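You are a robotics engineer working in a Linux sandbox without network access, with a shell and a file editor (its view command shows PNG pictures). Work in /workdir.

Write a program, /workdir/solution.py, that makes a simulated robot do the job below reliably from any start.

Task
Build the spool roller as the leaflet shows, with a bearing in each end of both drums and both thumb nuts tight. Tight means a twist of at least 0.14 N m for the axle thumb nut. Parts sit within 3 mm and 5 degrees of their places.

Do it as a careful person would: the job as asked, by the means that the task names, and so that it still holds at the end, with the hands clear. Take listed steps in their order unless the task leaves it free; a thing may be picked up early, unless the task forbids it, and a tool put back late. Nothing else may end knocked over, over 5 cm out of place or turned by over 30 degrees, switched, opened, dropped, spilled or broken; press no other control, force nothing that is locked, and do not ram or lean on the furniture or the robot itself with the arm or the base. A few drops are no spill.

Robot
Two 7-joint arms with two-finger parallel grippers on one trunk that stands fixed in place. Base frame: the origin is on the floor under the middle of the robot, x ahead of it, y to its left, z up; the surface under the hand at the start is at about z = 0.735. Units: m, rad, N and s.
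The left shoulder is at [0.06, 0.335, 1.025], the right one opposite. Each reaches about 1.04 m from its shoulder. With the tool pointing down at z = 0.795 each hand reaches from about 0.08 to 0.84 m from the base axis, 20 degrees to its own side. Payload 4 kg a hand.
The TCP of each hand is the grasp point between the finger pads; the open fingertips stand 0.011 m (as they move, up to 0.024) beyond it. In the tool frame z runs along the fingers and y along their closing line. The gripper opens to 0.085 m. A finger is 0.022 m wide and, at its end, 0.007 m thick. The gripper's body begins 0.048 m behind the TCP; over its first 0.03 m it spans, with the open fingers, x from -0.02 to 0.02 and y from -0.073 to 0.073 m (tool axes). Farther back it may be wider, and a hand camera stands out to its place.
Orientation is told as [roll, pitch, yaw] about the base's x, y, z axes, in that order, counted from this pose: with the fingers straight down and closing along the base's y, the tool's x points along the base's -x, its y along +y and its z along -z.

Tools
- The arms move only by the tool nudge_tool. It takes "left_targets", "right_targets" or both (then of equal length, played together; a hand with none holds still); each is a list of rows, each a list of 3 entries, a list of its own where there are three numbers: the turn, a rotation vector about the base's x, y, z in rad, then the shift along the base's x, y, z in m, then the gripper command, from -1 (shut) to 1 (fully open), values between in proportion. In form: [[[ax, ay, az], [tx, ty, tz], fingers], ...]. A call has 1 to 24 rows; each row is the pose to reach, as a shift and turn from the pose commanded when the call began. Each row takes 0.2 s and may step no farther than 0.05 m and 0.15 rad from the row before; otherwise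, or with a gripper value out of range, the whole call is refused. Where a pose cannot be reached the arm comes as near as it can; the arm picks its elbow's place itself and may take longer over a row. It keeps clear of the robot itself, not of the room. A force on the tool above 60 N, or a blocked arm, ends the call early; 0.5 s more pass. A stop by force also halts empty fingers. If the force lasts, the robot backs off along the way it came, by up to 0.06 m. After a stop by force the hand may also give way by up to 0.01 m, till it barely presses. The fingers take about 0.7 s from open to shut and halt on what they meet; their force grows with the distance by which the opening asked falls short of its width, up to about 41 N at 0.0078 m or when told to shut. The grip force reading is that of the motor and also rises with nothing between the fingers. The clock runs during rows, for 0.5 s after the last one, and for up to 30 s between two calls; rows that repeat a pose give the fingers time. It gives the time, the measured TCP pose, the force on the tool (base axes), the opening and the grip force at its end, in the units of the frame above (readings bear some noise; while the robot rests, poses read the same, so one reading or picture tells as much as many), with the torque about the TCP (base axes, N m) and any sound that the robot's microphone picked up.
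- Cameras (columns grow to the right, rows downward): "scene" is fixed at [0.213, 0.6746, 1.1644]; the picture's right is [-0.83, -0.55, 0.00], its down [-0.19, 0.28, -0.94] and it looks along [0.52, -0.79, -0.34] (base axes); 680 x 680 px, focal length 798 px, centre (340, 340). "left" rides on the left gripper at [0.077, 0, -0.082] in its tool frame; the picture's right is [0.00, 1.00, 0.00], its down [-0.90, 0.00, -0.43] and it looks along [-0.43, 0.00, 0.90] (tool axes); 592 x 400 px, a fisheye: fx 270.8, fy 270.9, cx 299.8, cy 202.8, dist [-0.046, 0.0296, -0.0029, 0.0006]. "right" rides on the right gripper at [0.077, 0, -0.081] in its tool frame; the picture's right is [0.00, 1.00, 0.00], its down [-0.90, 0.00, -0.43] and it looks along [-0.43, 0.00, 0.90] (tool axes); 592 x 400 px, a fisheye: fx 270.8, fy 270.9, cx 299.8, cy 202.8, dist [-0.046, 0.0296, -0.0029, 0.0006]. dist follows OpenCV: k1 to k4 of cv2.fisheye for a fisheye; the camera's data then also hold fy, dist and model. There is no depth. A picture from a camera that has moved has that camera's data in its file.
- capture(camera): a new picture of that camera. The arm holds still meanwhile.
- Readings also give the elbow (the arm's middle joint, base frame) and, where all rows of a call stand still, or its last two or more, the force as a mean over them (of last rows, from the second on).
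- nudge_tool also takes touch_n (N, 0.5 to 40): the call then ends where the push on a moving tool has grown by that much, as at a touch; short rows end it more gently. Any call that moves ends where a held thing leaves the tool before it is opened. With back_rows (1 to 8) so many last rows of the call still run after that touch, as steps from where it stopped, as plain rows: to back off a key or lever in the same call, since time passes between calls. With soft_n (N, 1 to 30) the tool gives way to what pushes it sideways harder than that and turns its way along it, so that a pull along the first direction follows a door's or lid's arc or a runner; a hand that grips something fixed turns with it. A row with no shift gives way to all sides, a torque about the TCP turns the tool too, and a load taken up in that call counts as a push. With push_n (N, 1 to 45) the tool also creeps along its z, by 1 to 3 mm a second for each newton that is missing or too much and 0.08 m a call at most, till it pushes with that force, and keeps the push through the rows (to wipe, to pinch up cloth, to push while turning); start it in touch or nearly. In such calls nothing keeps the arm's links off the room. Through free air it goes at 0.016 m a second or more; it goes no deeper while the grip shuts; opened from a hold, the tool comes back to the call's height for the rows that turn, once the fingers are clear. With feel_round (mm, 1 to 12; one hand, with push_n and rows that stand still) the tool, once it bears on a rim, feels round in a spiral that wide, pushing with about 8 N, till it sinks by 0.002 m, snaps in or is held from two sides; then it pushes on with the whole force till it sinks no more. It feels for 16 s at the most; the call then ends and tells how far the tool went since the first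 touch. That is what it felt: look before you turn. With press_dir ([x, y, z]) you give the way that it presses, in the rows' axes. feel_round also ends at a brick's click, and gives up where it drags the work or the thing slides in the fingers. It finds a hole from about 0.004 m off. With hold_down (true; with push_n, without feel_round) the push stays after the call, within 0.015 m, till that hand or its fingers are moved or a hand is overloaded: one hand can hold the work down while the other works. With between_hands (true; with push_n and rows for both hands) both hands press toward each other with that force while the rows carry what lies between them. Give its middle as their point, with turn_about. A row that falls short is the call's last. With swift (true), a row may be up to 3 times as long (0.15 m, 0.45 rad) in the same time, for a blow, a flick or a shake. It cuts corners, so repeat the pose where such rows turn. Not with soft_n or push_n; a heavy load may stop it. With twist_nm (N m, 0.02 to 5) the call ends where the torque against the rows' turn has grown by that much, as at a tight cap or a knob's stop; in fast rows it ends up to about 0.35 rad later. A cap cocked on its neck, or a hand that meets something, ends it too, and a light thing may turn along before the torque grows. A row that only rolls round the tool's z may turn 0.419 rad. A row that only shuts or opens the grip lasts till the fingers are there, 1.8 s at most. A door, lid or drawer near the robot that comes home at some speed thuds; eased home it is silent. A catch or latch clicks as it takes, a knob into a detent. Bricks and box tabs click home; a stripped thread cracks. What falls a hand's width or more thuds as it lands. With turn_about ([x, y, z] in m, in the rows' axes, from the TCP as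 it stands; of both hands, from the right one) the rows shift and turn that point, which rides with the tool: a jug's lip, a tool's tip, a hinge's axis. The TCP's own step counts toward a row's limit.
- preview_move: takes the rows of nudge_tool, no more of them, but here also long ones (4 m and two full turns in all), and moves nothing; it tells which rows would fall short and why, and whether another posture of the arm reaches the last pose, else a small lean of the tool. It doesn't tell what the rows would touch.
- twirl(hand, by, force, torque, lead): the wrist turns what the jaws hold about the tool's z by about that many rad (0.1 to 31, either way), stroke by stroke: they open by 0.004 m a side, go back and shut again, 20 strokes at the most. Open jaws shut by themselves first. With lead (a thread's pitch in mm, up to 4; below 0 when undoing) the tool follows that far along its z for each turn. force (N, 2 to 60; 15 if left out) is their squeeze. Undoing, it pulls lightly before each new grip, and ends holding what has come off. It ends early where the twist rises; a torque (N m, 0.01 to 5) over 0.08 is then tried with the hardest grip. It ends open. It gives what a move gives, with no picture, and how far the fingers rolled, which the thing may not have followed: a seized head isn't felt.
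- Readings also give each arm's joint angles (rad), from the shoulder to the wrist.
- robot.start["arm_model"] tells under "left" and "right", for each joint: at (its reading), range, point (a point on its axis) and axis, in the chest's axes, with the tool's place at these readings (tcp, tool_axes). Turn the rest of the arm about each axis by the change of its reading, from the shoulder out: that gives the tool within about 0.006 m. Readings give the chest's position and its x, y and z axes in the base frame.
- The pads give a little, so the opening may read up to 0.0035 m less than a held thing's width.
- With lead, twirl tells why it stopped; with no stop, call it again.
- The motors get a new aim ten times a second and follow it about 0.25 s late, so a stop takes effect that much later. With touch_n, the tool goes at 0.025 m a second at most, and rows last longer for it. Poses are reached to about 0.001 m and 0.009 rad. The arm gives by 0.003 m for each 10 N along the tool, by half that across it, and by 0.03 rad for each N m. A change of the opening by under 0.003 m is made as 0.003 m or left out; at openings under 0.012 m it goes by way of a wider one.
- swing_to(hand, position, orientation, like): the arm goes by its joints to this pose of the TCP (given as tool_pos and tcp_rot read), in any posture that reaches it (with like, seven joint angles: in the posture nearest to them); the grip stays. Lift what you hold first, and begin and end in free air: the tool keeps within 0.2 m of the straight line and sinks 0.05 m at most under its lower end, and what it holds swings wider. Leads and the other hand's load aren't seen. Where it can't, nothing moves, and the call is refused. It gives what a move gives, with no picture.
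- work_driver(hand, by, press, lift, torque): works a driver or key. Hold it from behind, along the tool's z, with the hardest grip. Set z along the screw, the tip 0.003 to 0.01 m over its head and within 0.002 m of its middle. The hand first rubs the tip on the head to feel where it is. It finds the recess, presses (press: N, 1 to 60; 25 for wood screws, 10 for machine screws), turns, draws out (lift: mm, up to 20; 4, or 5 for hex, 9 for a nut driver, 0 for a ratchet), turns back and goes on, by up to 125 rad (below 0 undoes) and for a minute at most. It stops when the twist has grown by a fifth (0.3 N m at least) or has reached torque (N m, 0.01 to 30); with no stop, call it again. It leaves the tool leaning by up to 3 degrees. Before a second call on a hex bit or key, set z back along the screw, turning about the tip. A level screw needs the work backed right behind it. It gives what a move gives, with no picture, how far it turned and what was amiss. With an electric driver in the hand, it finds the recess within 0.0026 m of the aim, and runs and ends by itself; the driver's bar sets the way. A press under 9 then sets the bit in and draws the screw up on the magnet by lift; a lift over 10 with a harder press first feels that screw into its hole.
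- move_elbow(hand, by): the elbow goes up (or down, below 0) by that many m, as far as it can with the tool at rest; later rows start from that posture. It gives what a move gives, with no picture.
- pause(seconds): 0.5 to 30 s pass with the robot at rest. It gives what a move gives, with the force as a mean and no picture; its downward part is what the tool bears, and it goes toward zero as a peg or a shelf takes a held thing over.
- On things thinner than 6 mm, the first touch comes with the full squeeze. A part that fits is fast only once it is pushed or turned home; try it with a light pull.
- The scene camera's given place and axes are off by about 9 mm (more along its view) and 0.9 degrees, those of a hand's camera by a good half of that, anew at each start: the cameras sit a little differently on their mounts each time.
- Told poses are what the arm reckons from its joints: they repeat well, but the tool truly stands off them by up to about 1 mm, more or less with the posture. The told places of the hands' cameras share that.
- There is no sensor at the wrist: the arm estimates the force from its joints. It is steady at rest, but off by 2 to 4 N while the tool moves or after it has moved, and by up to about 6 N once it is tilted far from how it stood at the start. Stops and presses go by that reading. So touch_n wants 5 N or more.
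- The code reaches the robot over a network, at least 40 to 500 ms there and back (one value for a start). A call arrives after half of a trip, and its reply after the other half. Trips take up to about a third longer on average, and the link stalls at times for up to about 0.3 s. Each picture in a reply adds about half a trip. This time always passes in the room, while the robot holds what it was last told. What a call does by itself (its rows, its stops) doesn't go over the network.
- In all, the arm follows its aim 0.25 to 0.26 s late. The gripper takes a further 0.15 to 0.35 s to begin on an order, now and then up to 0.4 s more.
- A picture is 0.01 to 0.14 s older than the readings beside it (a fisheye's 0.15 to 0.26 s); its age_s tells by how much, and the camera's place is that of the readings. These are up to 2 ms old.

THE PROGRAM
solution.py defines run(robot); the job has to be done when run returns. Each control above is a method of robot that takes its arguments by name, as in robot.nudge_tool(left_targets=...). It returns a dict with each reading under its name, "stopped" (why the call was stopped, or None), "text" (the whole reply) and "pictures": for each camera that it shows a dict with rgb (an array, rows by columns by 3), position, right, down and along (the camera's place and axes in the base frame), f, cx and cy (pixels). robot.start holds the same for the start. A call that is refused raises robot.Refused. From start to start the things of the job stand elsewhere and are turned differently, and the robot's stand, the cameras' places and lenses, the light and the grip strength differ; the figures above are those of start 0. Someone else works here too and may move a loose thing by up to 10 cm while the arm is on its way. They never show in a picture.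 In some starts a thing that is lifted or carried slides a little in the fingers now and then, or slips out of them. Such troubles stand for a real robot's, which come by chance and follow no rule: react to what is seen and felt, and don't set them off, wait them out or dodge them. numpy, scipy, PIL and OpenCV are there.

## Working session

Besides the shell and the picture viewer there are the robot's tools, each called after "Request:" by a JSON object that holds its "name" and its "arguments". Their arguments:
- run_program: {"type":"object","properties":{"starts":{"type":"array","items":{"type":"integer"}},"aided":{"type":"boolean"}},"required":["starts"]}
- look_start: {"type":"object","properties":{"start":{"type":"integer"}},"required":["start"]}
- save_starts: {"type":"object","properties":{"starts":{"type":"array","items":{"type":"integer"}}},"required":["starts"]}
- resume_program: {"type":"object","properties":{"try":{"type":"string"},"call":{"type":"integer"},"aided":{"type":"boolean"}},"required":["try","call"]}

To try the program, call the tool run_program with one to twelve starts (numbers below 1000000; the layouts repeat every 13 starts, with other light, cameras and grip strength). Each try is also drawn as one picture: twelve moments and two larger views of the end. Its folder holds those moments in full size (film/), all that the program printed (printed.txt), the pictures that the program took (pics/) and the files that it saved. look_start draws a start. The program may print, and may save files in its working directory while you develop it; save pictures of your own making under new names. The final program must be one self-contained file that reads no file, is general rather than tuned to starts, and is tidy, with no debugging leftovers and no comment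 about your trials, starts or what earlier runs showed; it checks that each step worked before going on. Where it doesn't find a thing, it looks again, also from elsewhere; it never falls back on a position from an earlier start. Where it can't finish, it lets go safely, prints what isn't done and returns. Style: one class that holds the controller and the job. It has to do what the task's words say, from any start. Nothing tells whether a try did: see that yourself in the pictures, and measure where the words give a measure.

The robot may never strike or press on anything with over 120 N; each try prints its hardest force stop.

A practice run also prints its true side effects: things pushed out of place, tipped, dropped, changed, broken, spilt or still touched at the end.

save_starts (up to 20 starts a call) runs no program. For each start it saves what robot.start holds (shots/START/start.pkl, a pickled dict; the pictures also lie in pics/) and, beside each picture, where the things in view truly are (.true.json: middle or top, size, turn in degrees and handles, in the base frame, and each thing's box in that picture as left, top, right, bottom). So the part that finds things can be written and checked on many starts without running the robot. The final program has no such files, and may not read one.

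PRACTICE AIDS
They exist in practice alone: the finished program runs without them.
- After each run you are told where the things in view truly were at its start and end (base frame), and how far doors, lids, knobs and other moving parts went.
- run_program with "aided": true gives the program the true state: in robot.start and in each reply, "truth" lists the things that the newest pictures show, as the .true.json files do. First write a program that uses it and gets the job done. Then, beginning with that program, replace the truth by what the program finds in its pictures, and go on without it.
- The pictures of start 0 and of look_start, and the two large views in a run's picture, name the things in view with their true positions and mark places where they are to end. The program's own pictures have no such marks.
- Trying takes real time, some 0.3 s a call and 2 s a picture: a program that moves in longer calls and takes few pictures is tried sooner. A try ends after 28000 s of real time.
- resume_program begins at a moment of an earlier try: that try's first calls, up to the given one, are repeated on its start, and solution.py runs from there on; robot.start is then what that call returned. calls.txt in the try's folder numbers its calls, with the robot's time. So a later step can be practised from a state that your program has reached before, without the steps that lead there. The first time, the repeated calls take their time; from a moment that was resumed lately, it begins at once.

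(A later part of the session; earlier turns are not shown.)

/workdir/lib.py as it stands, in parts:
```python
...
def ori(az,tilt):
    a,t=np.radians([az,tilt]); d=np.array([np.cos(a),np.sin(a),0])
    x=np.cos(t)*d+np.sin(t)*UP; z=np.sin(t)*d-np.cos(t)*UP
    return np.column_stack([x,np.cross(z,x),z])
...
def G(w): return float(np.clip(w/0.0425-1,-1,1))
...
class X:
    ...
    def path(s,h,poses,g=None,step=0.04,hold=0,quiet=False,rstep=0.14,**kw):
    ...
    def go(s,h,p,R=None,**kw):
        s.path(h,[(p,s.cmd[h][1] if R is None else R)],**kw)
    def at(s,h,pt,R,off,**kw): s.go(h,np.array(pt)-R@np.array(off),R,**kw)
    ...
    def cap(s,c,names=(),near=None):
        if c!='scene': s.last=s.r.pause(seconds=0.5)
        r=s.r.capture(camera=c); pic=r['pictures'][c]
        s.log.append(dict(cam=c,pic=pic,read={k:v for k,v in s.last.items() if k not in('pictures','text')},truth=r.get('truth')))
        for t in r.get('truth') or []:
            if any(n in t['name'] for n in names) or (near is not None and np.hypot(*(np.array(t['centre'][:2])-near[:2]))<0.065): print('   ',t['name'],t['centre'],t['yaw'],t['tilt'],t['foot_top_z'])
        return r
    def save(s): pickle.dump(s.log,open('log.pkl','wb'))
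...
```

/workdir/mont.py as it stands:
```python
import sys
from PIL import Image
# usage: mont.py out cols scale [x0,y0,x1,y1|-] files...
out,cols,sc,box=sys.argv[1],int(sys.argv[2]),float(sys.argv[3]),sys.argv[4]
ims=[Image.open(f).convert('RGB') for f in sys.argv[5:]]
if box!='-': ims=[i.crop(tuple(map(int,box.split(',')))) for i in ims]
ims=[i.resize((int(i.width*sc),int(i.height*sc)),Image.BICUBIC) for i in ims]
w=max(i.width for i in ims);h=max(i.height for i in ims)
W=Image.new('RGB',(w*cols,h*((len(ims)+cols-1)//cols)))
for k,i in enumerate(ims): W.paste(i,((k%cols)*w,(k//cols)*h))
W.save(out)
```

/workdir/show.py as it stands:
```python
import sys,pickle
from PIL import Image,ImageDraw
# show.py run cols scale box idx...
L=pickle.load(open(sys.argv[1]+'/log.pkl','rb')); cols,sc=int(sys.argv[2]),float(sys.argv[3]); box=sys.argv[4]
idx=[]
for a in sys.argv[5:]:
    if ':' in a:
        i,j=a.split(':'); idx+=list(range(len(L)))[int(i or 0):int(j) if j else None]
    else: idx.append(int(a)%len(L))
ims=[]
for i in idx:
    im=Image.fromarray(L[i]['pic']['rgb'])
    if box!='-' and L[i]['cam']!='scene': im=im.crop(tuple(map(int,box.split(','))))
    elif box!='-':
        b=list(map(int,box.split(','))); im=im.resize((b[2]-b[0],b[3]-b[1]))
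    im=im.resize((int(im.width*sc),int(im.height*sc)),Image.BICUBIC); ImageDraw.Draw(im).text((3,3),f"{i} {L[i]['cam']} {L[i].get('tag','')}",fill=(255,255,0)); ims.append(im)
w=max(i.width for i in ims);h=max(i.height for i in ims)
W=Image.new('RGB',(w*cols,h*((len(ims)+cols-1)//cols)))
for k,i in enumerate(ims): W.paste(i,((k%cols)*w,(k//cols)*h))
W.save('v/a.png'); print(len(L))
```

View /workdir/v/b.png

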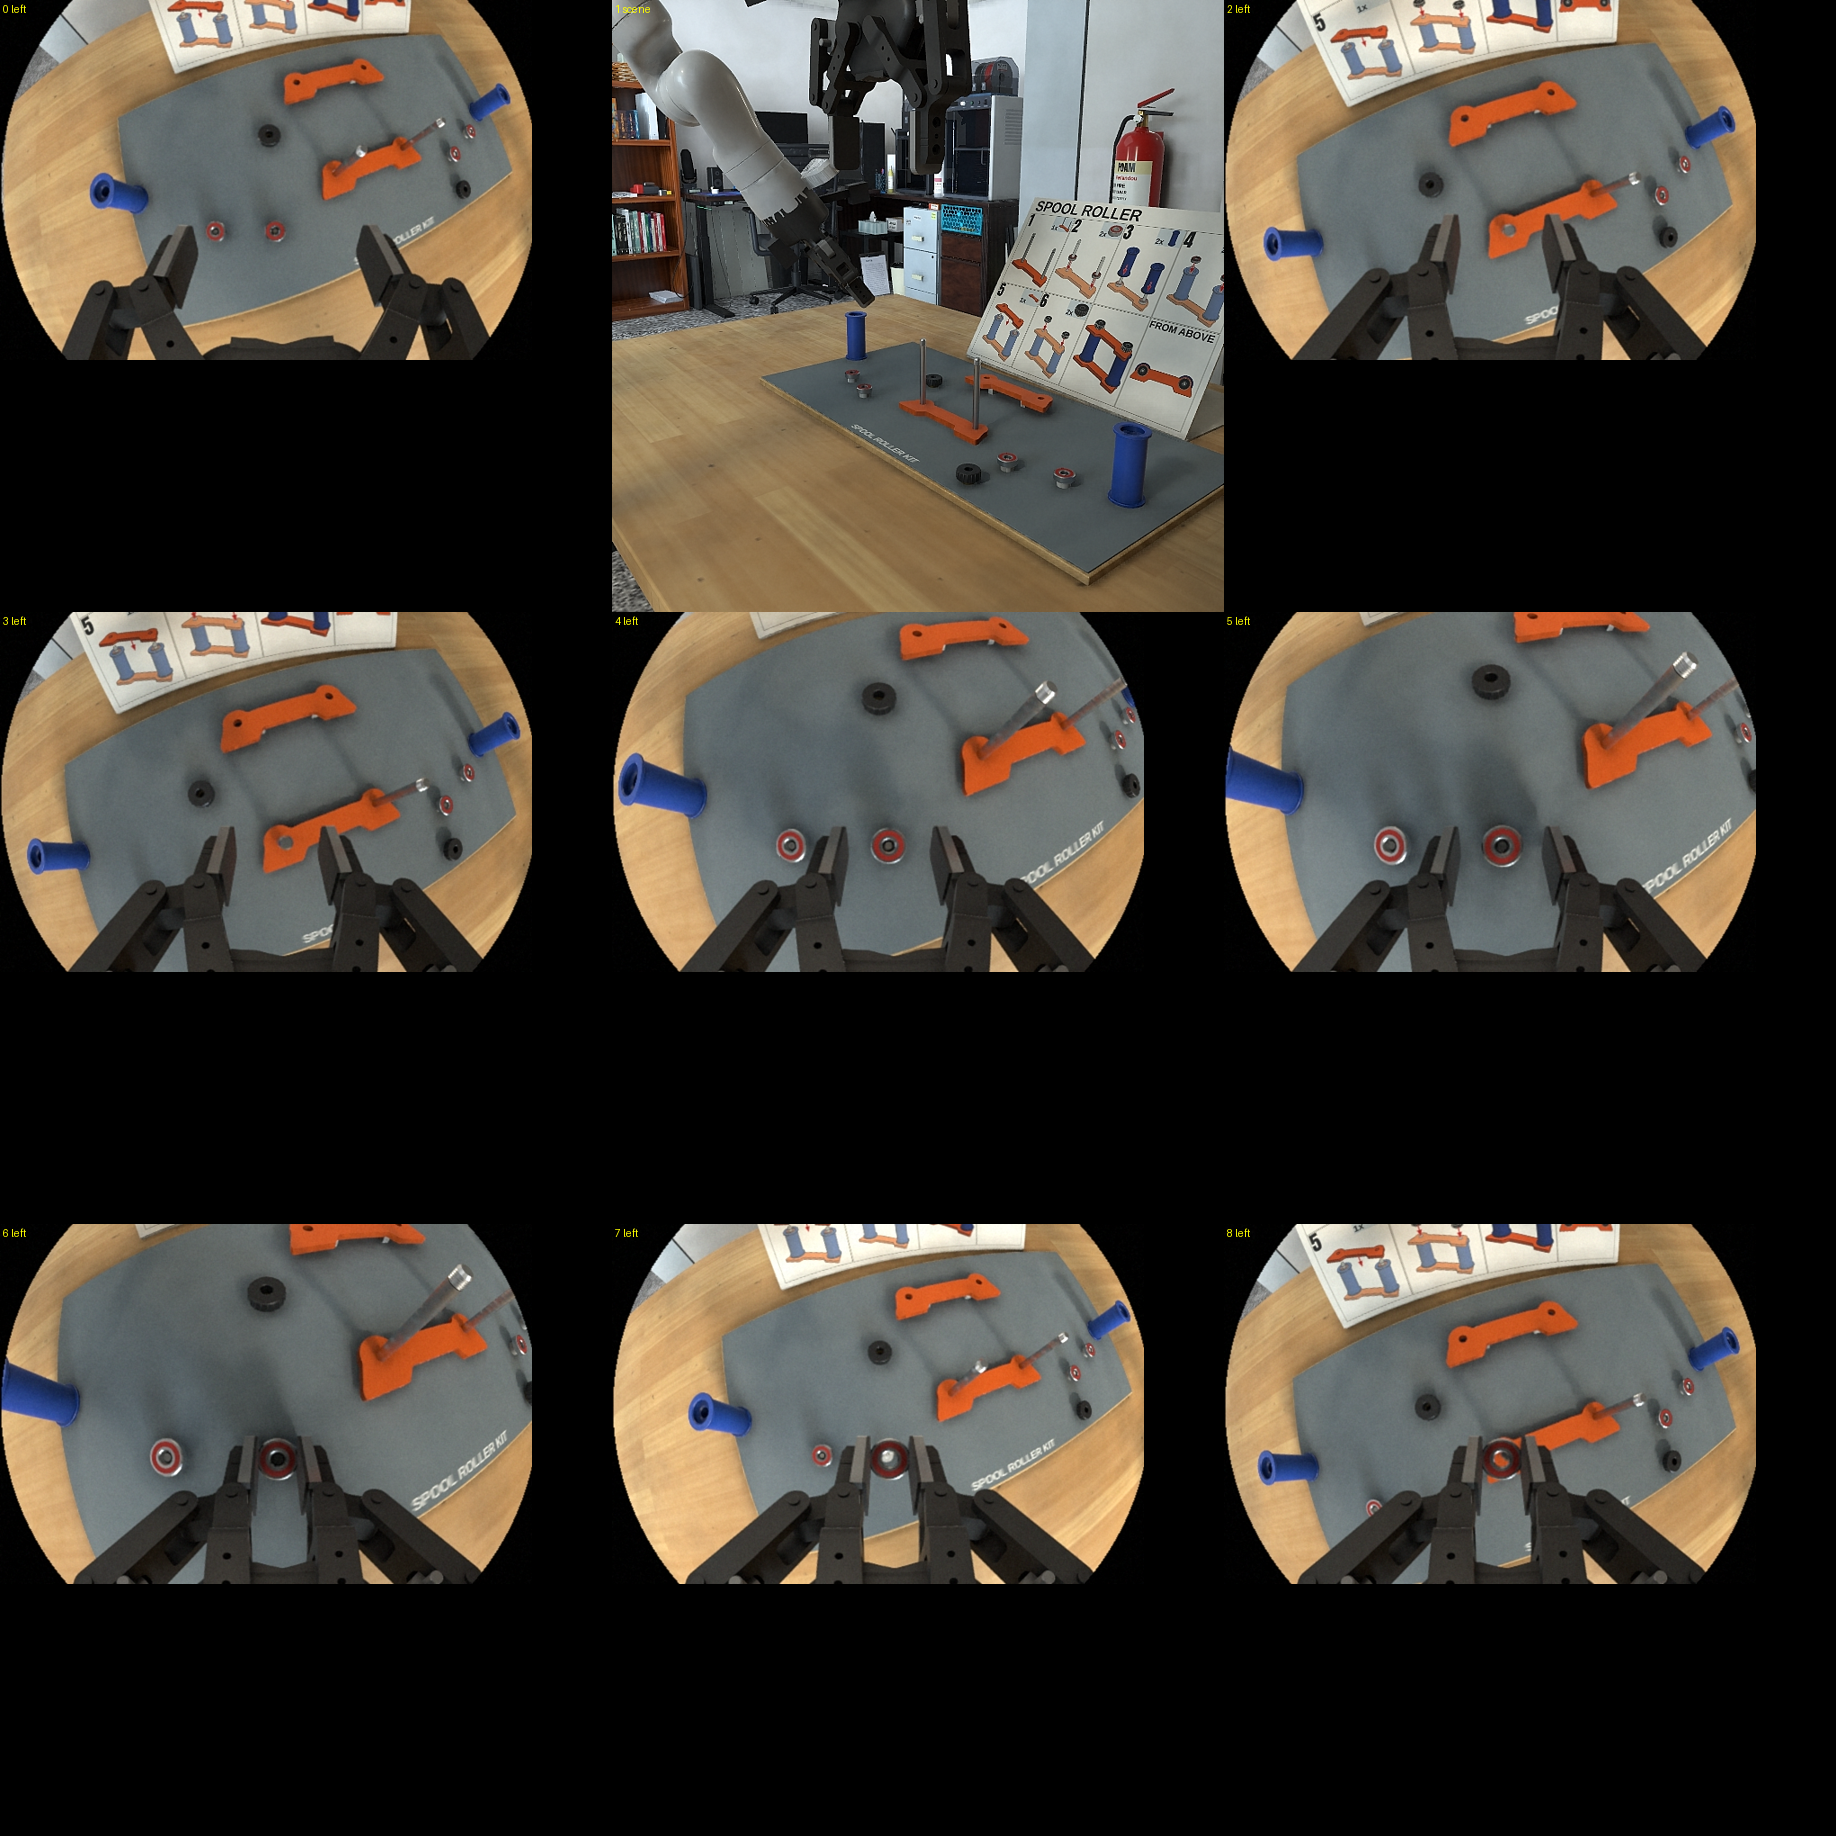

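View /workdir/v/a.png

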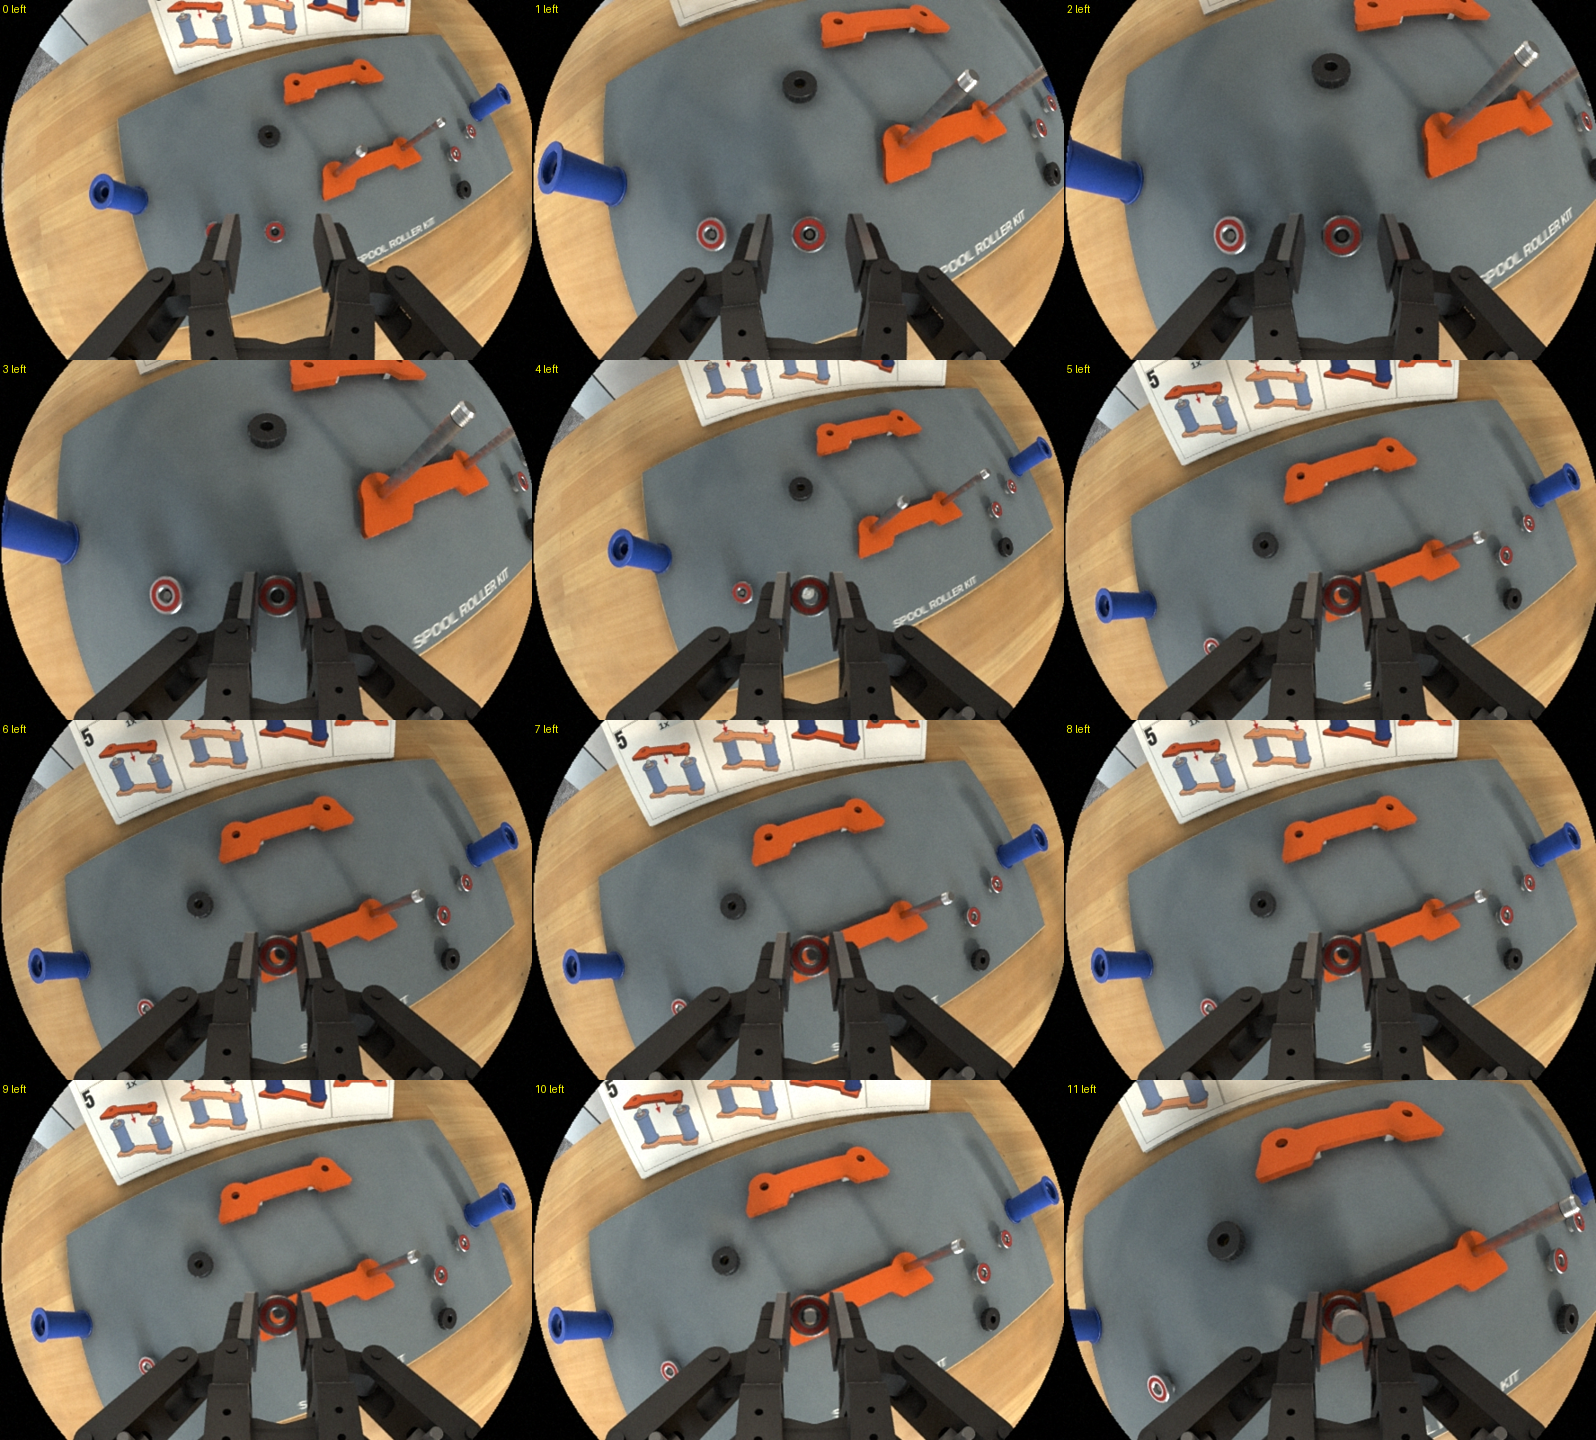

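```bash
cd /workdir; python show.py runs/006_start10 3 0.85 - 1 2 3 4 11 12 17 18 19 28 29 32; cp v/a.png v/b.png; python show.py runs/008_start10 3 0.85 - 0:11 12
```

```text
34
13
```

View /workdir/v/b.png

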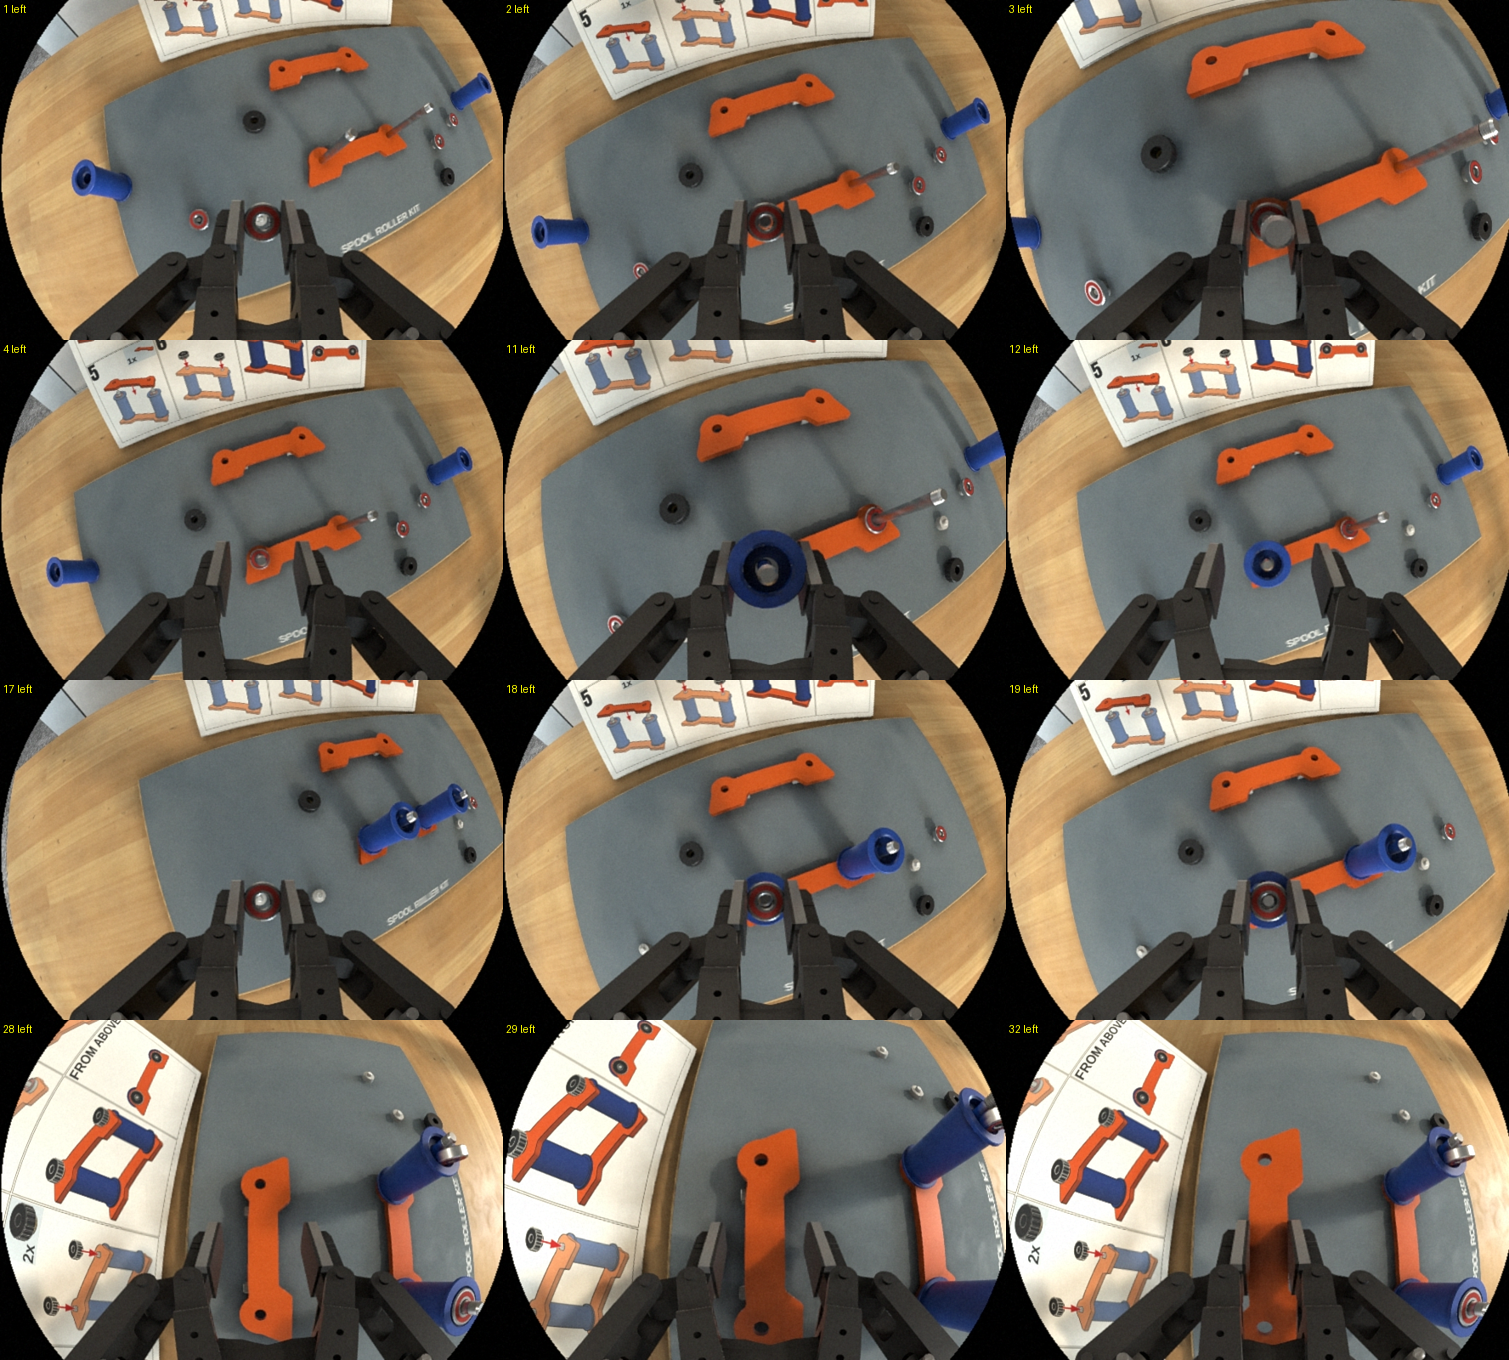

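View /workdir/v/a.png

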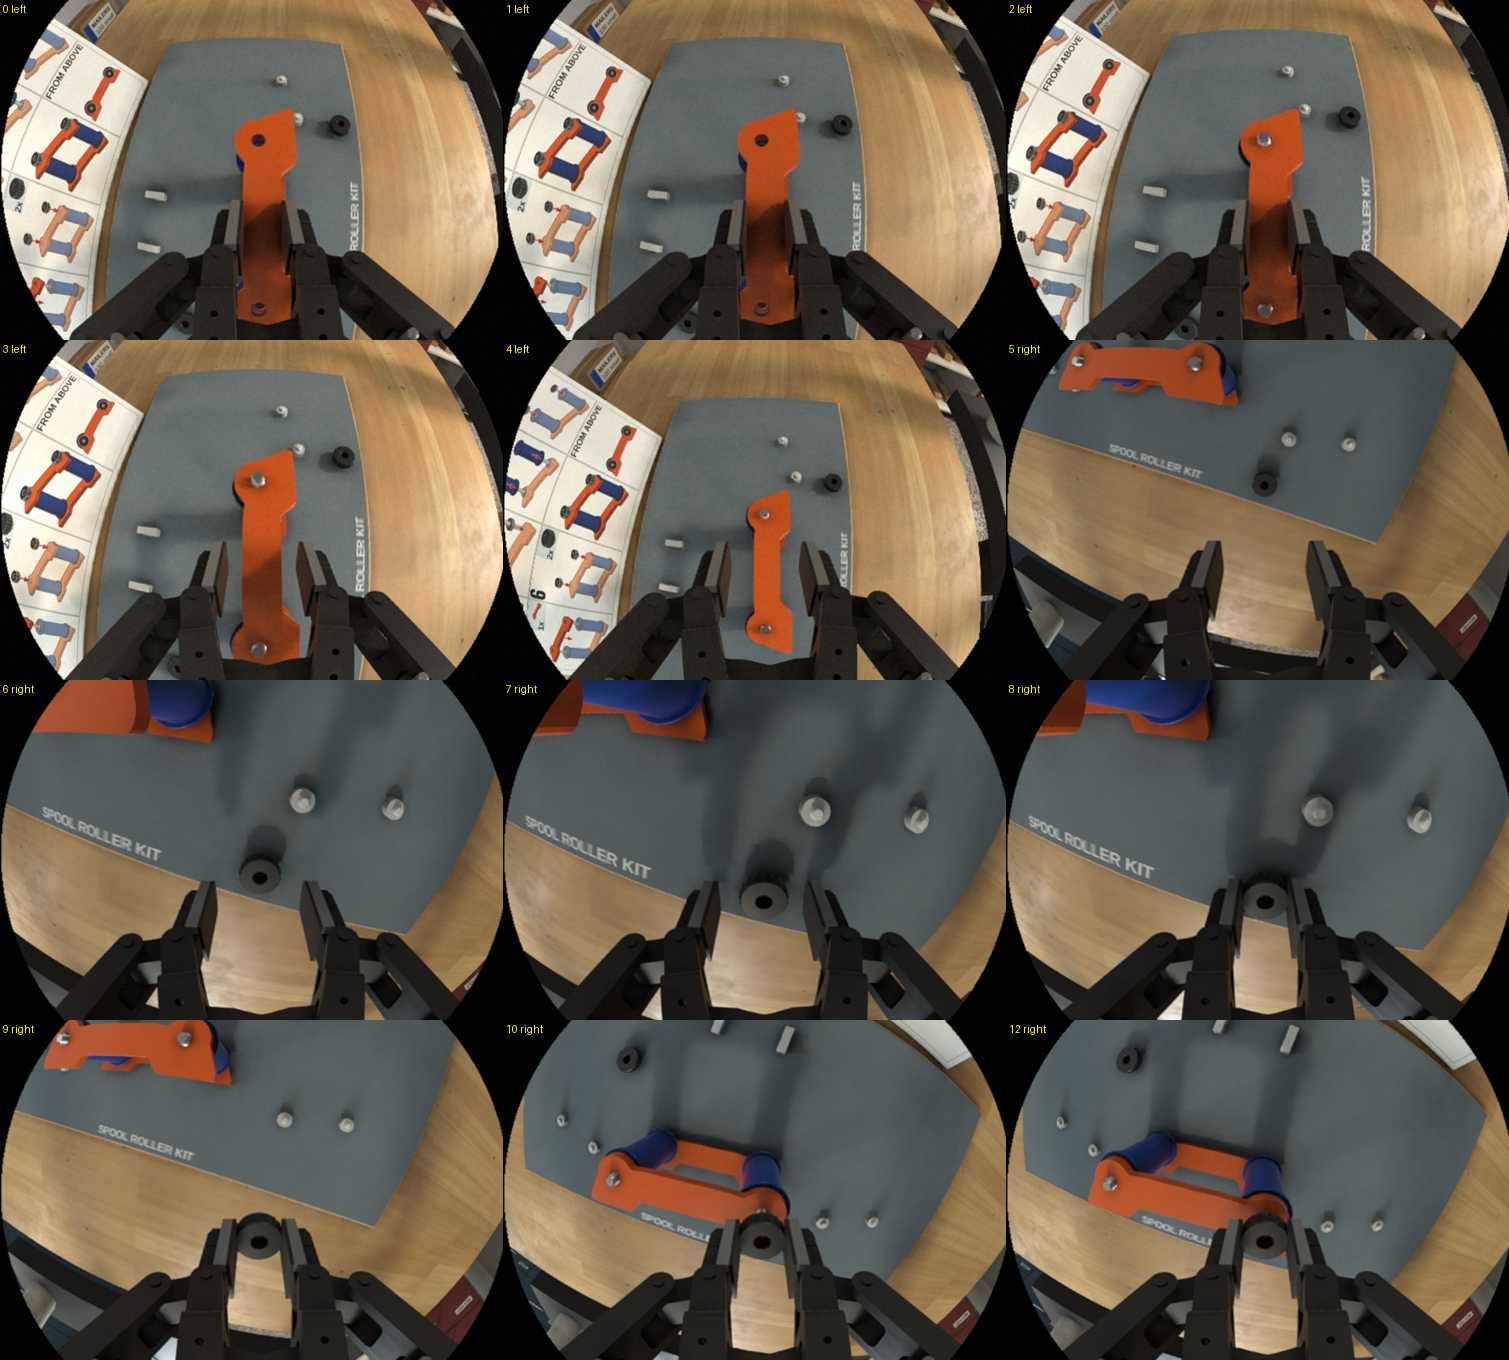

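```bash
cd /workdir; python mont.py v/a.png 4 0.66 - $(for s in 1 2 3 4 5 6 7 8 9 11 12 17; do echo shots/$s/pics/000_scene.png; done); python mont.py v/b.png 4 0.76 - $(for s in 1 2 4 6 7 8 9 11; do echo shots/$s/pics/000_left.png shots/$s/pics/000_right.png; done)
```

```text
(no output)
```

View /workdir/v/a.png

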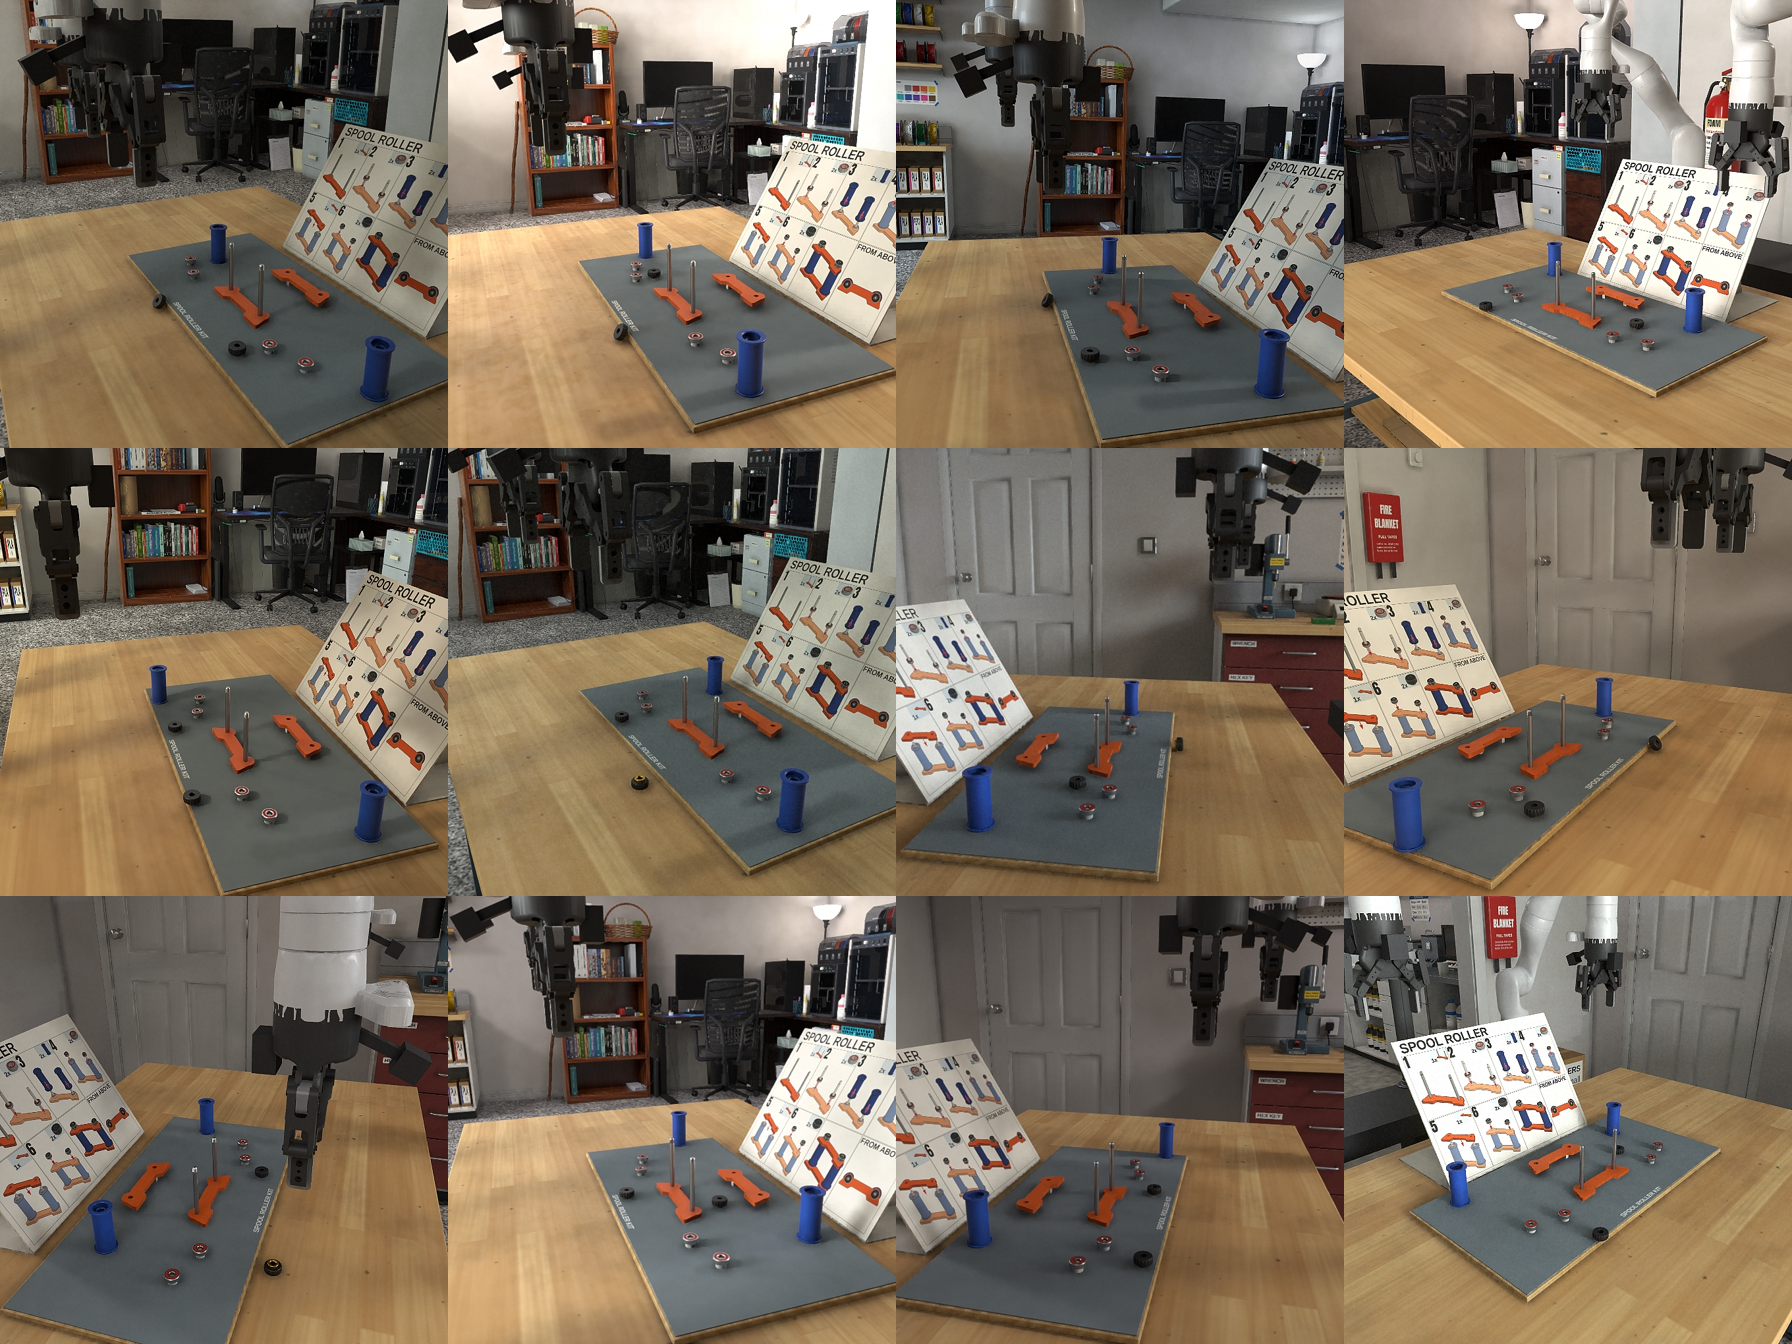

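View /workdir/v/b.png

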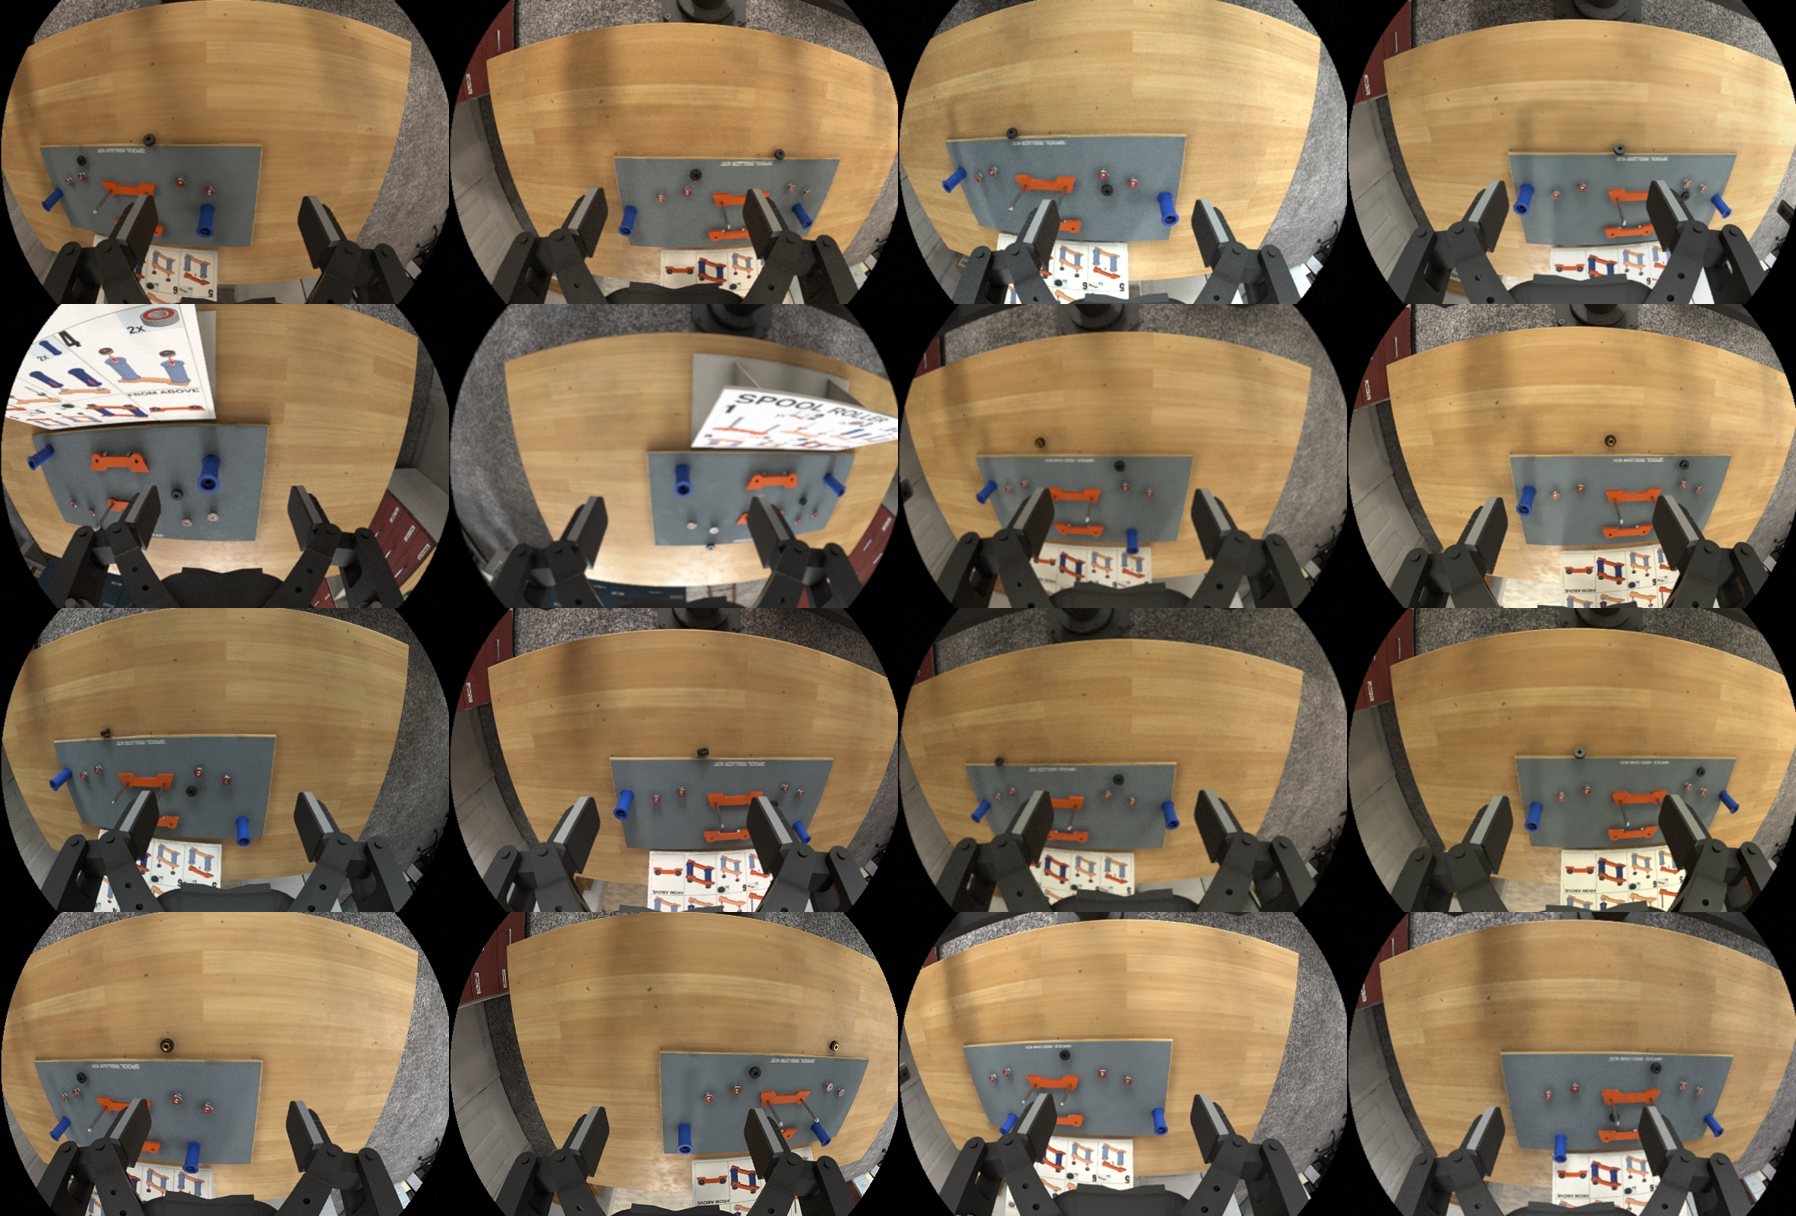

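```bash
cd /workdir; cat > solution.py <<'E'
import sys,os,json; sys.path.insert(0,'/workdir')
from lib import *
def run(robot):
    k=int(os.getcwd().split('start')[-1])%13
    th={}
    for c in ['scene','left','right']:
        for t in json.load(open(f'/workdir/shots/{k}/pics/000_{c}.true.json'))['things']: th[(t['name'],tuple(t['centre']))]=t
    th=list(th.values())
    x=X(robot)
    pickle.dump(robot.start,open('start.pkl','wb'))
    ac=np.array([t['centre'] for t in th if t['name']=='axle cheek'][0])
    nuts=[t for t in th if 'nut' in t['name']]
    for h,sg in(('left',1),('right',-1)):
        p0=x.cmd[h][0]
        p=np.array([min(ac[0],0.66)-0.01,ac[1]+sg*0.09,0.885])
        if k==4: p=np.array([0.66,0.04 if sg>0 else -0.15,0.885])
        if h=='left':
            r=robot.preview_move(left_targets=[[[0,0,0],list(p-p0),1],[[0,0,0],[0.6,0,0],1]]); print({a:b for a,b in r.items() if a!='pictures'})
            r=robot.preview_move(left_targets=[[[0,0,0],[0,0,-0.02],1],[[0,0,-1.5],[0,0,-0.02],1]]); print({a:b for a,b in r.items() if a!='pictures'})
            r=robot.preview_move(left_targets=[[[0,0,0],[0,0,-0.02],1]]); print({a:b for a,b in r.items() if a!='pictures'})
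        x.path(h,[([p[0],p[1],p0[2]],ori(180,0)),(p,ori(180,0))]); x.cap(h)
        for a in(70,140,210):
            x.go(h,p,ori(180+sg*a,0)); x.cap(h); print(x.last[h+'_joint angles'],x.last[h+'_elbow'])
        off=[0,0,0.019]
        for pt in([ac[0]+(0.03 if k!=4 else -0.03),ac[1]+sg*0.06,0.88],[ac[0],ac[1]+sg*0.2,0.89]):
            x.at(h,pt,ori(-sg*20,37),off); x.cap(h); print(x.last[h+'_joint angles'],x.last[h+'_elbow'])
        for t in nuts:
            c=np.array(t['centre'])
            if (c[1]-ac[1])*sg>0 and k!=11:
                x.at(h,[c[0],c[1],0.88],ori(-sg*20,37),off,g=G(0.05)); x.cap(h)
                if k!=4 and c[0]<0.6:
                    x.at(h,[c[0],c[1],0.80],ori(-sg*20,37),off); x.cap(h)
                    R=ori(-sg*10,58); x.at(h,c-R[:,2]*0.06,R,off); x.cap(h); print(x.last[h+'_joint angles'],x.last[h+'_elbow'])
                    x.at(h,[c[0],c[1],0.80],ori(-sg*10,0),off); x.cap(h)
                    x.at(h,[c[0],c[1],0.89],ori(-sg*10,0),off)
        x.at(h,[ac[0]-0.03,ac[1]+sg*0.33,0.93],ori(-sg*10,20),off)
    x.cap('scene')
    x.save()
E
```

```text
(no output)
```

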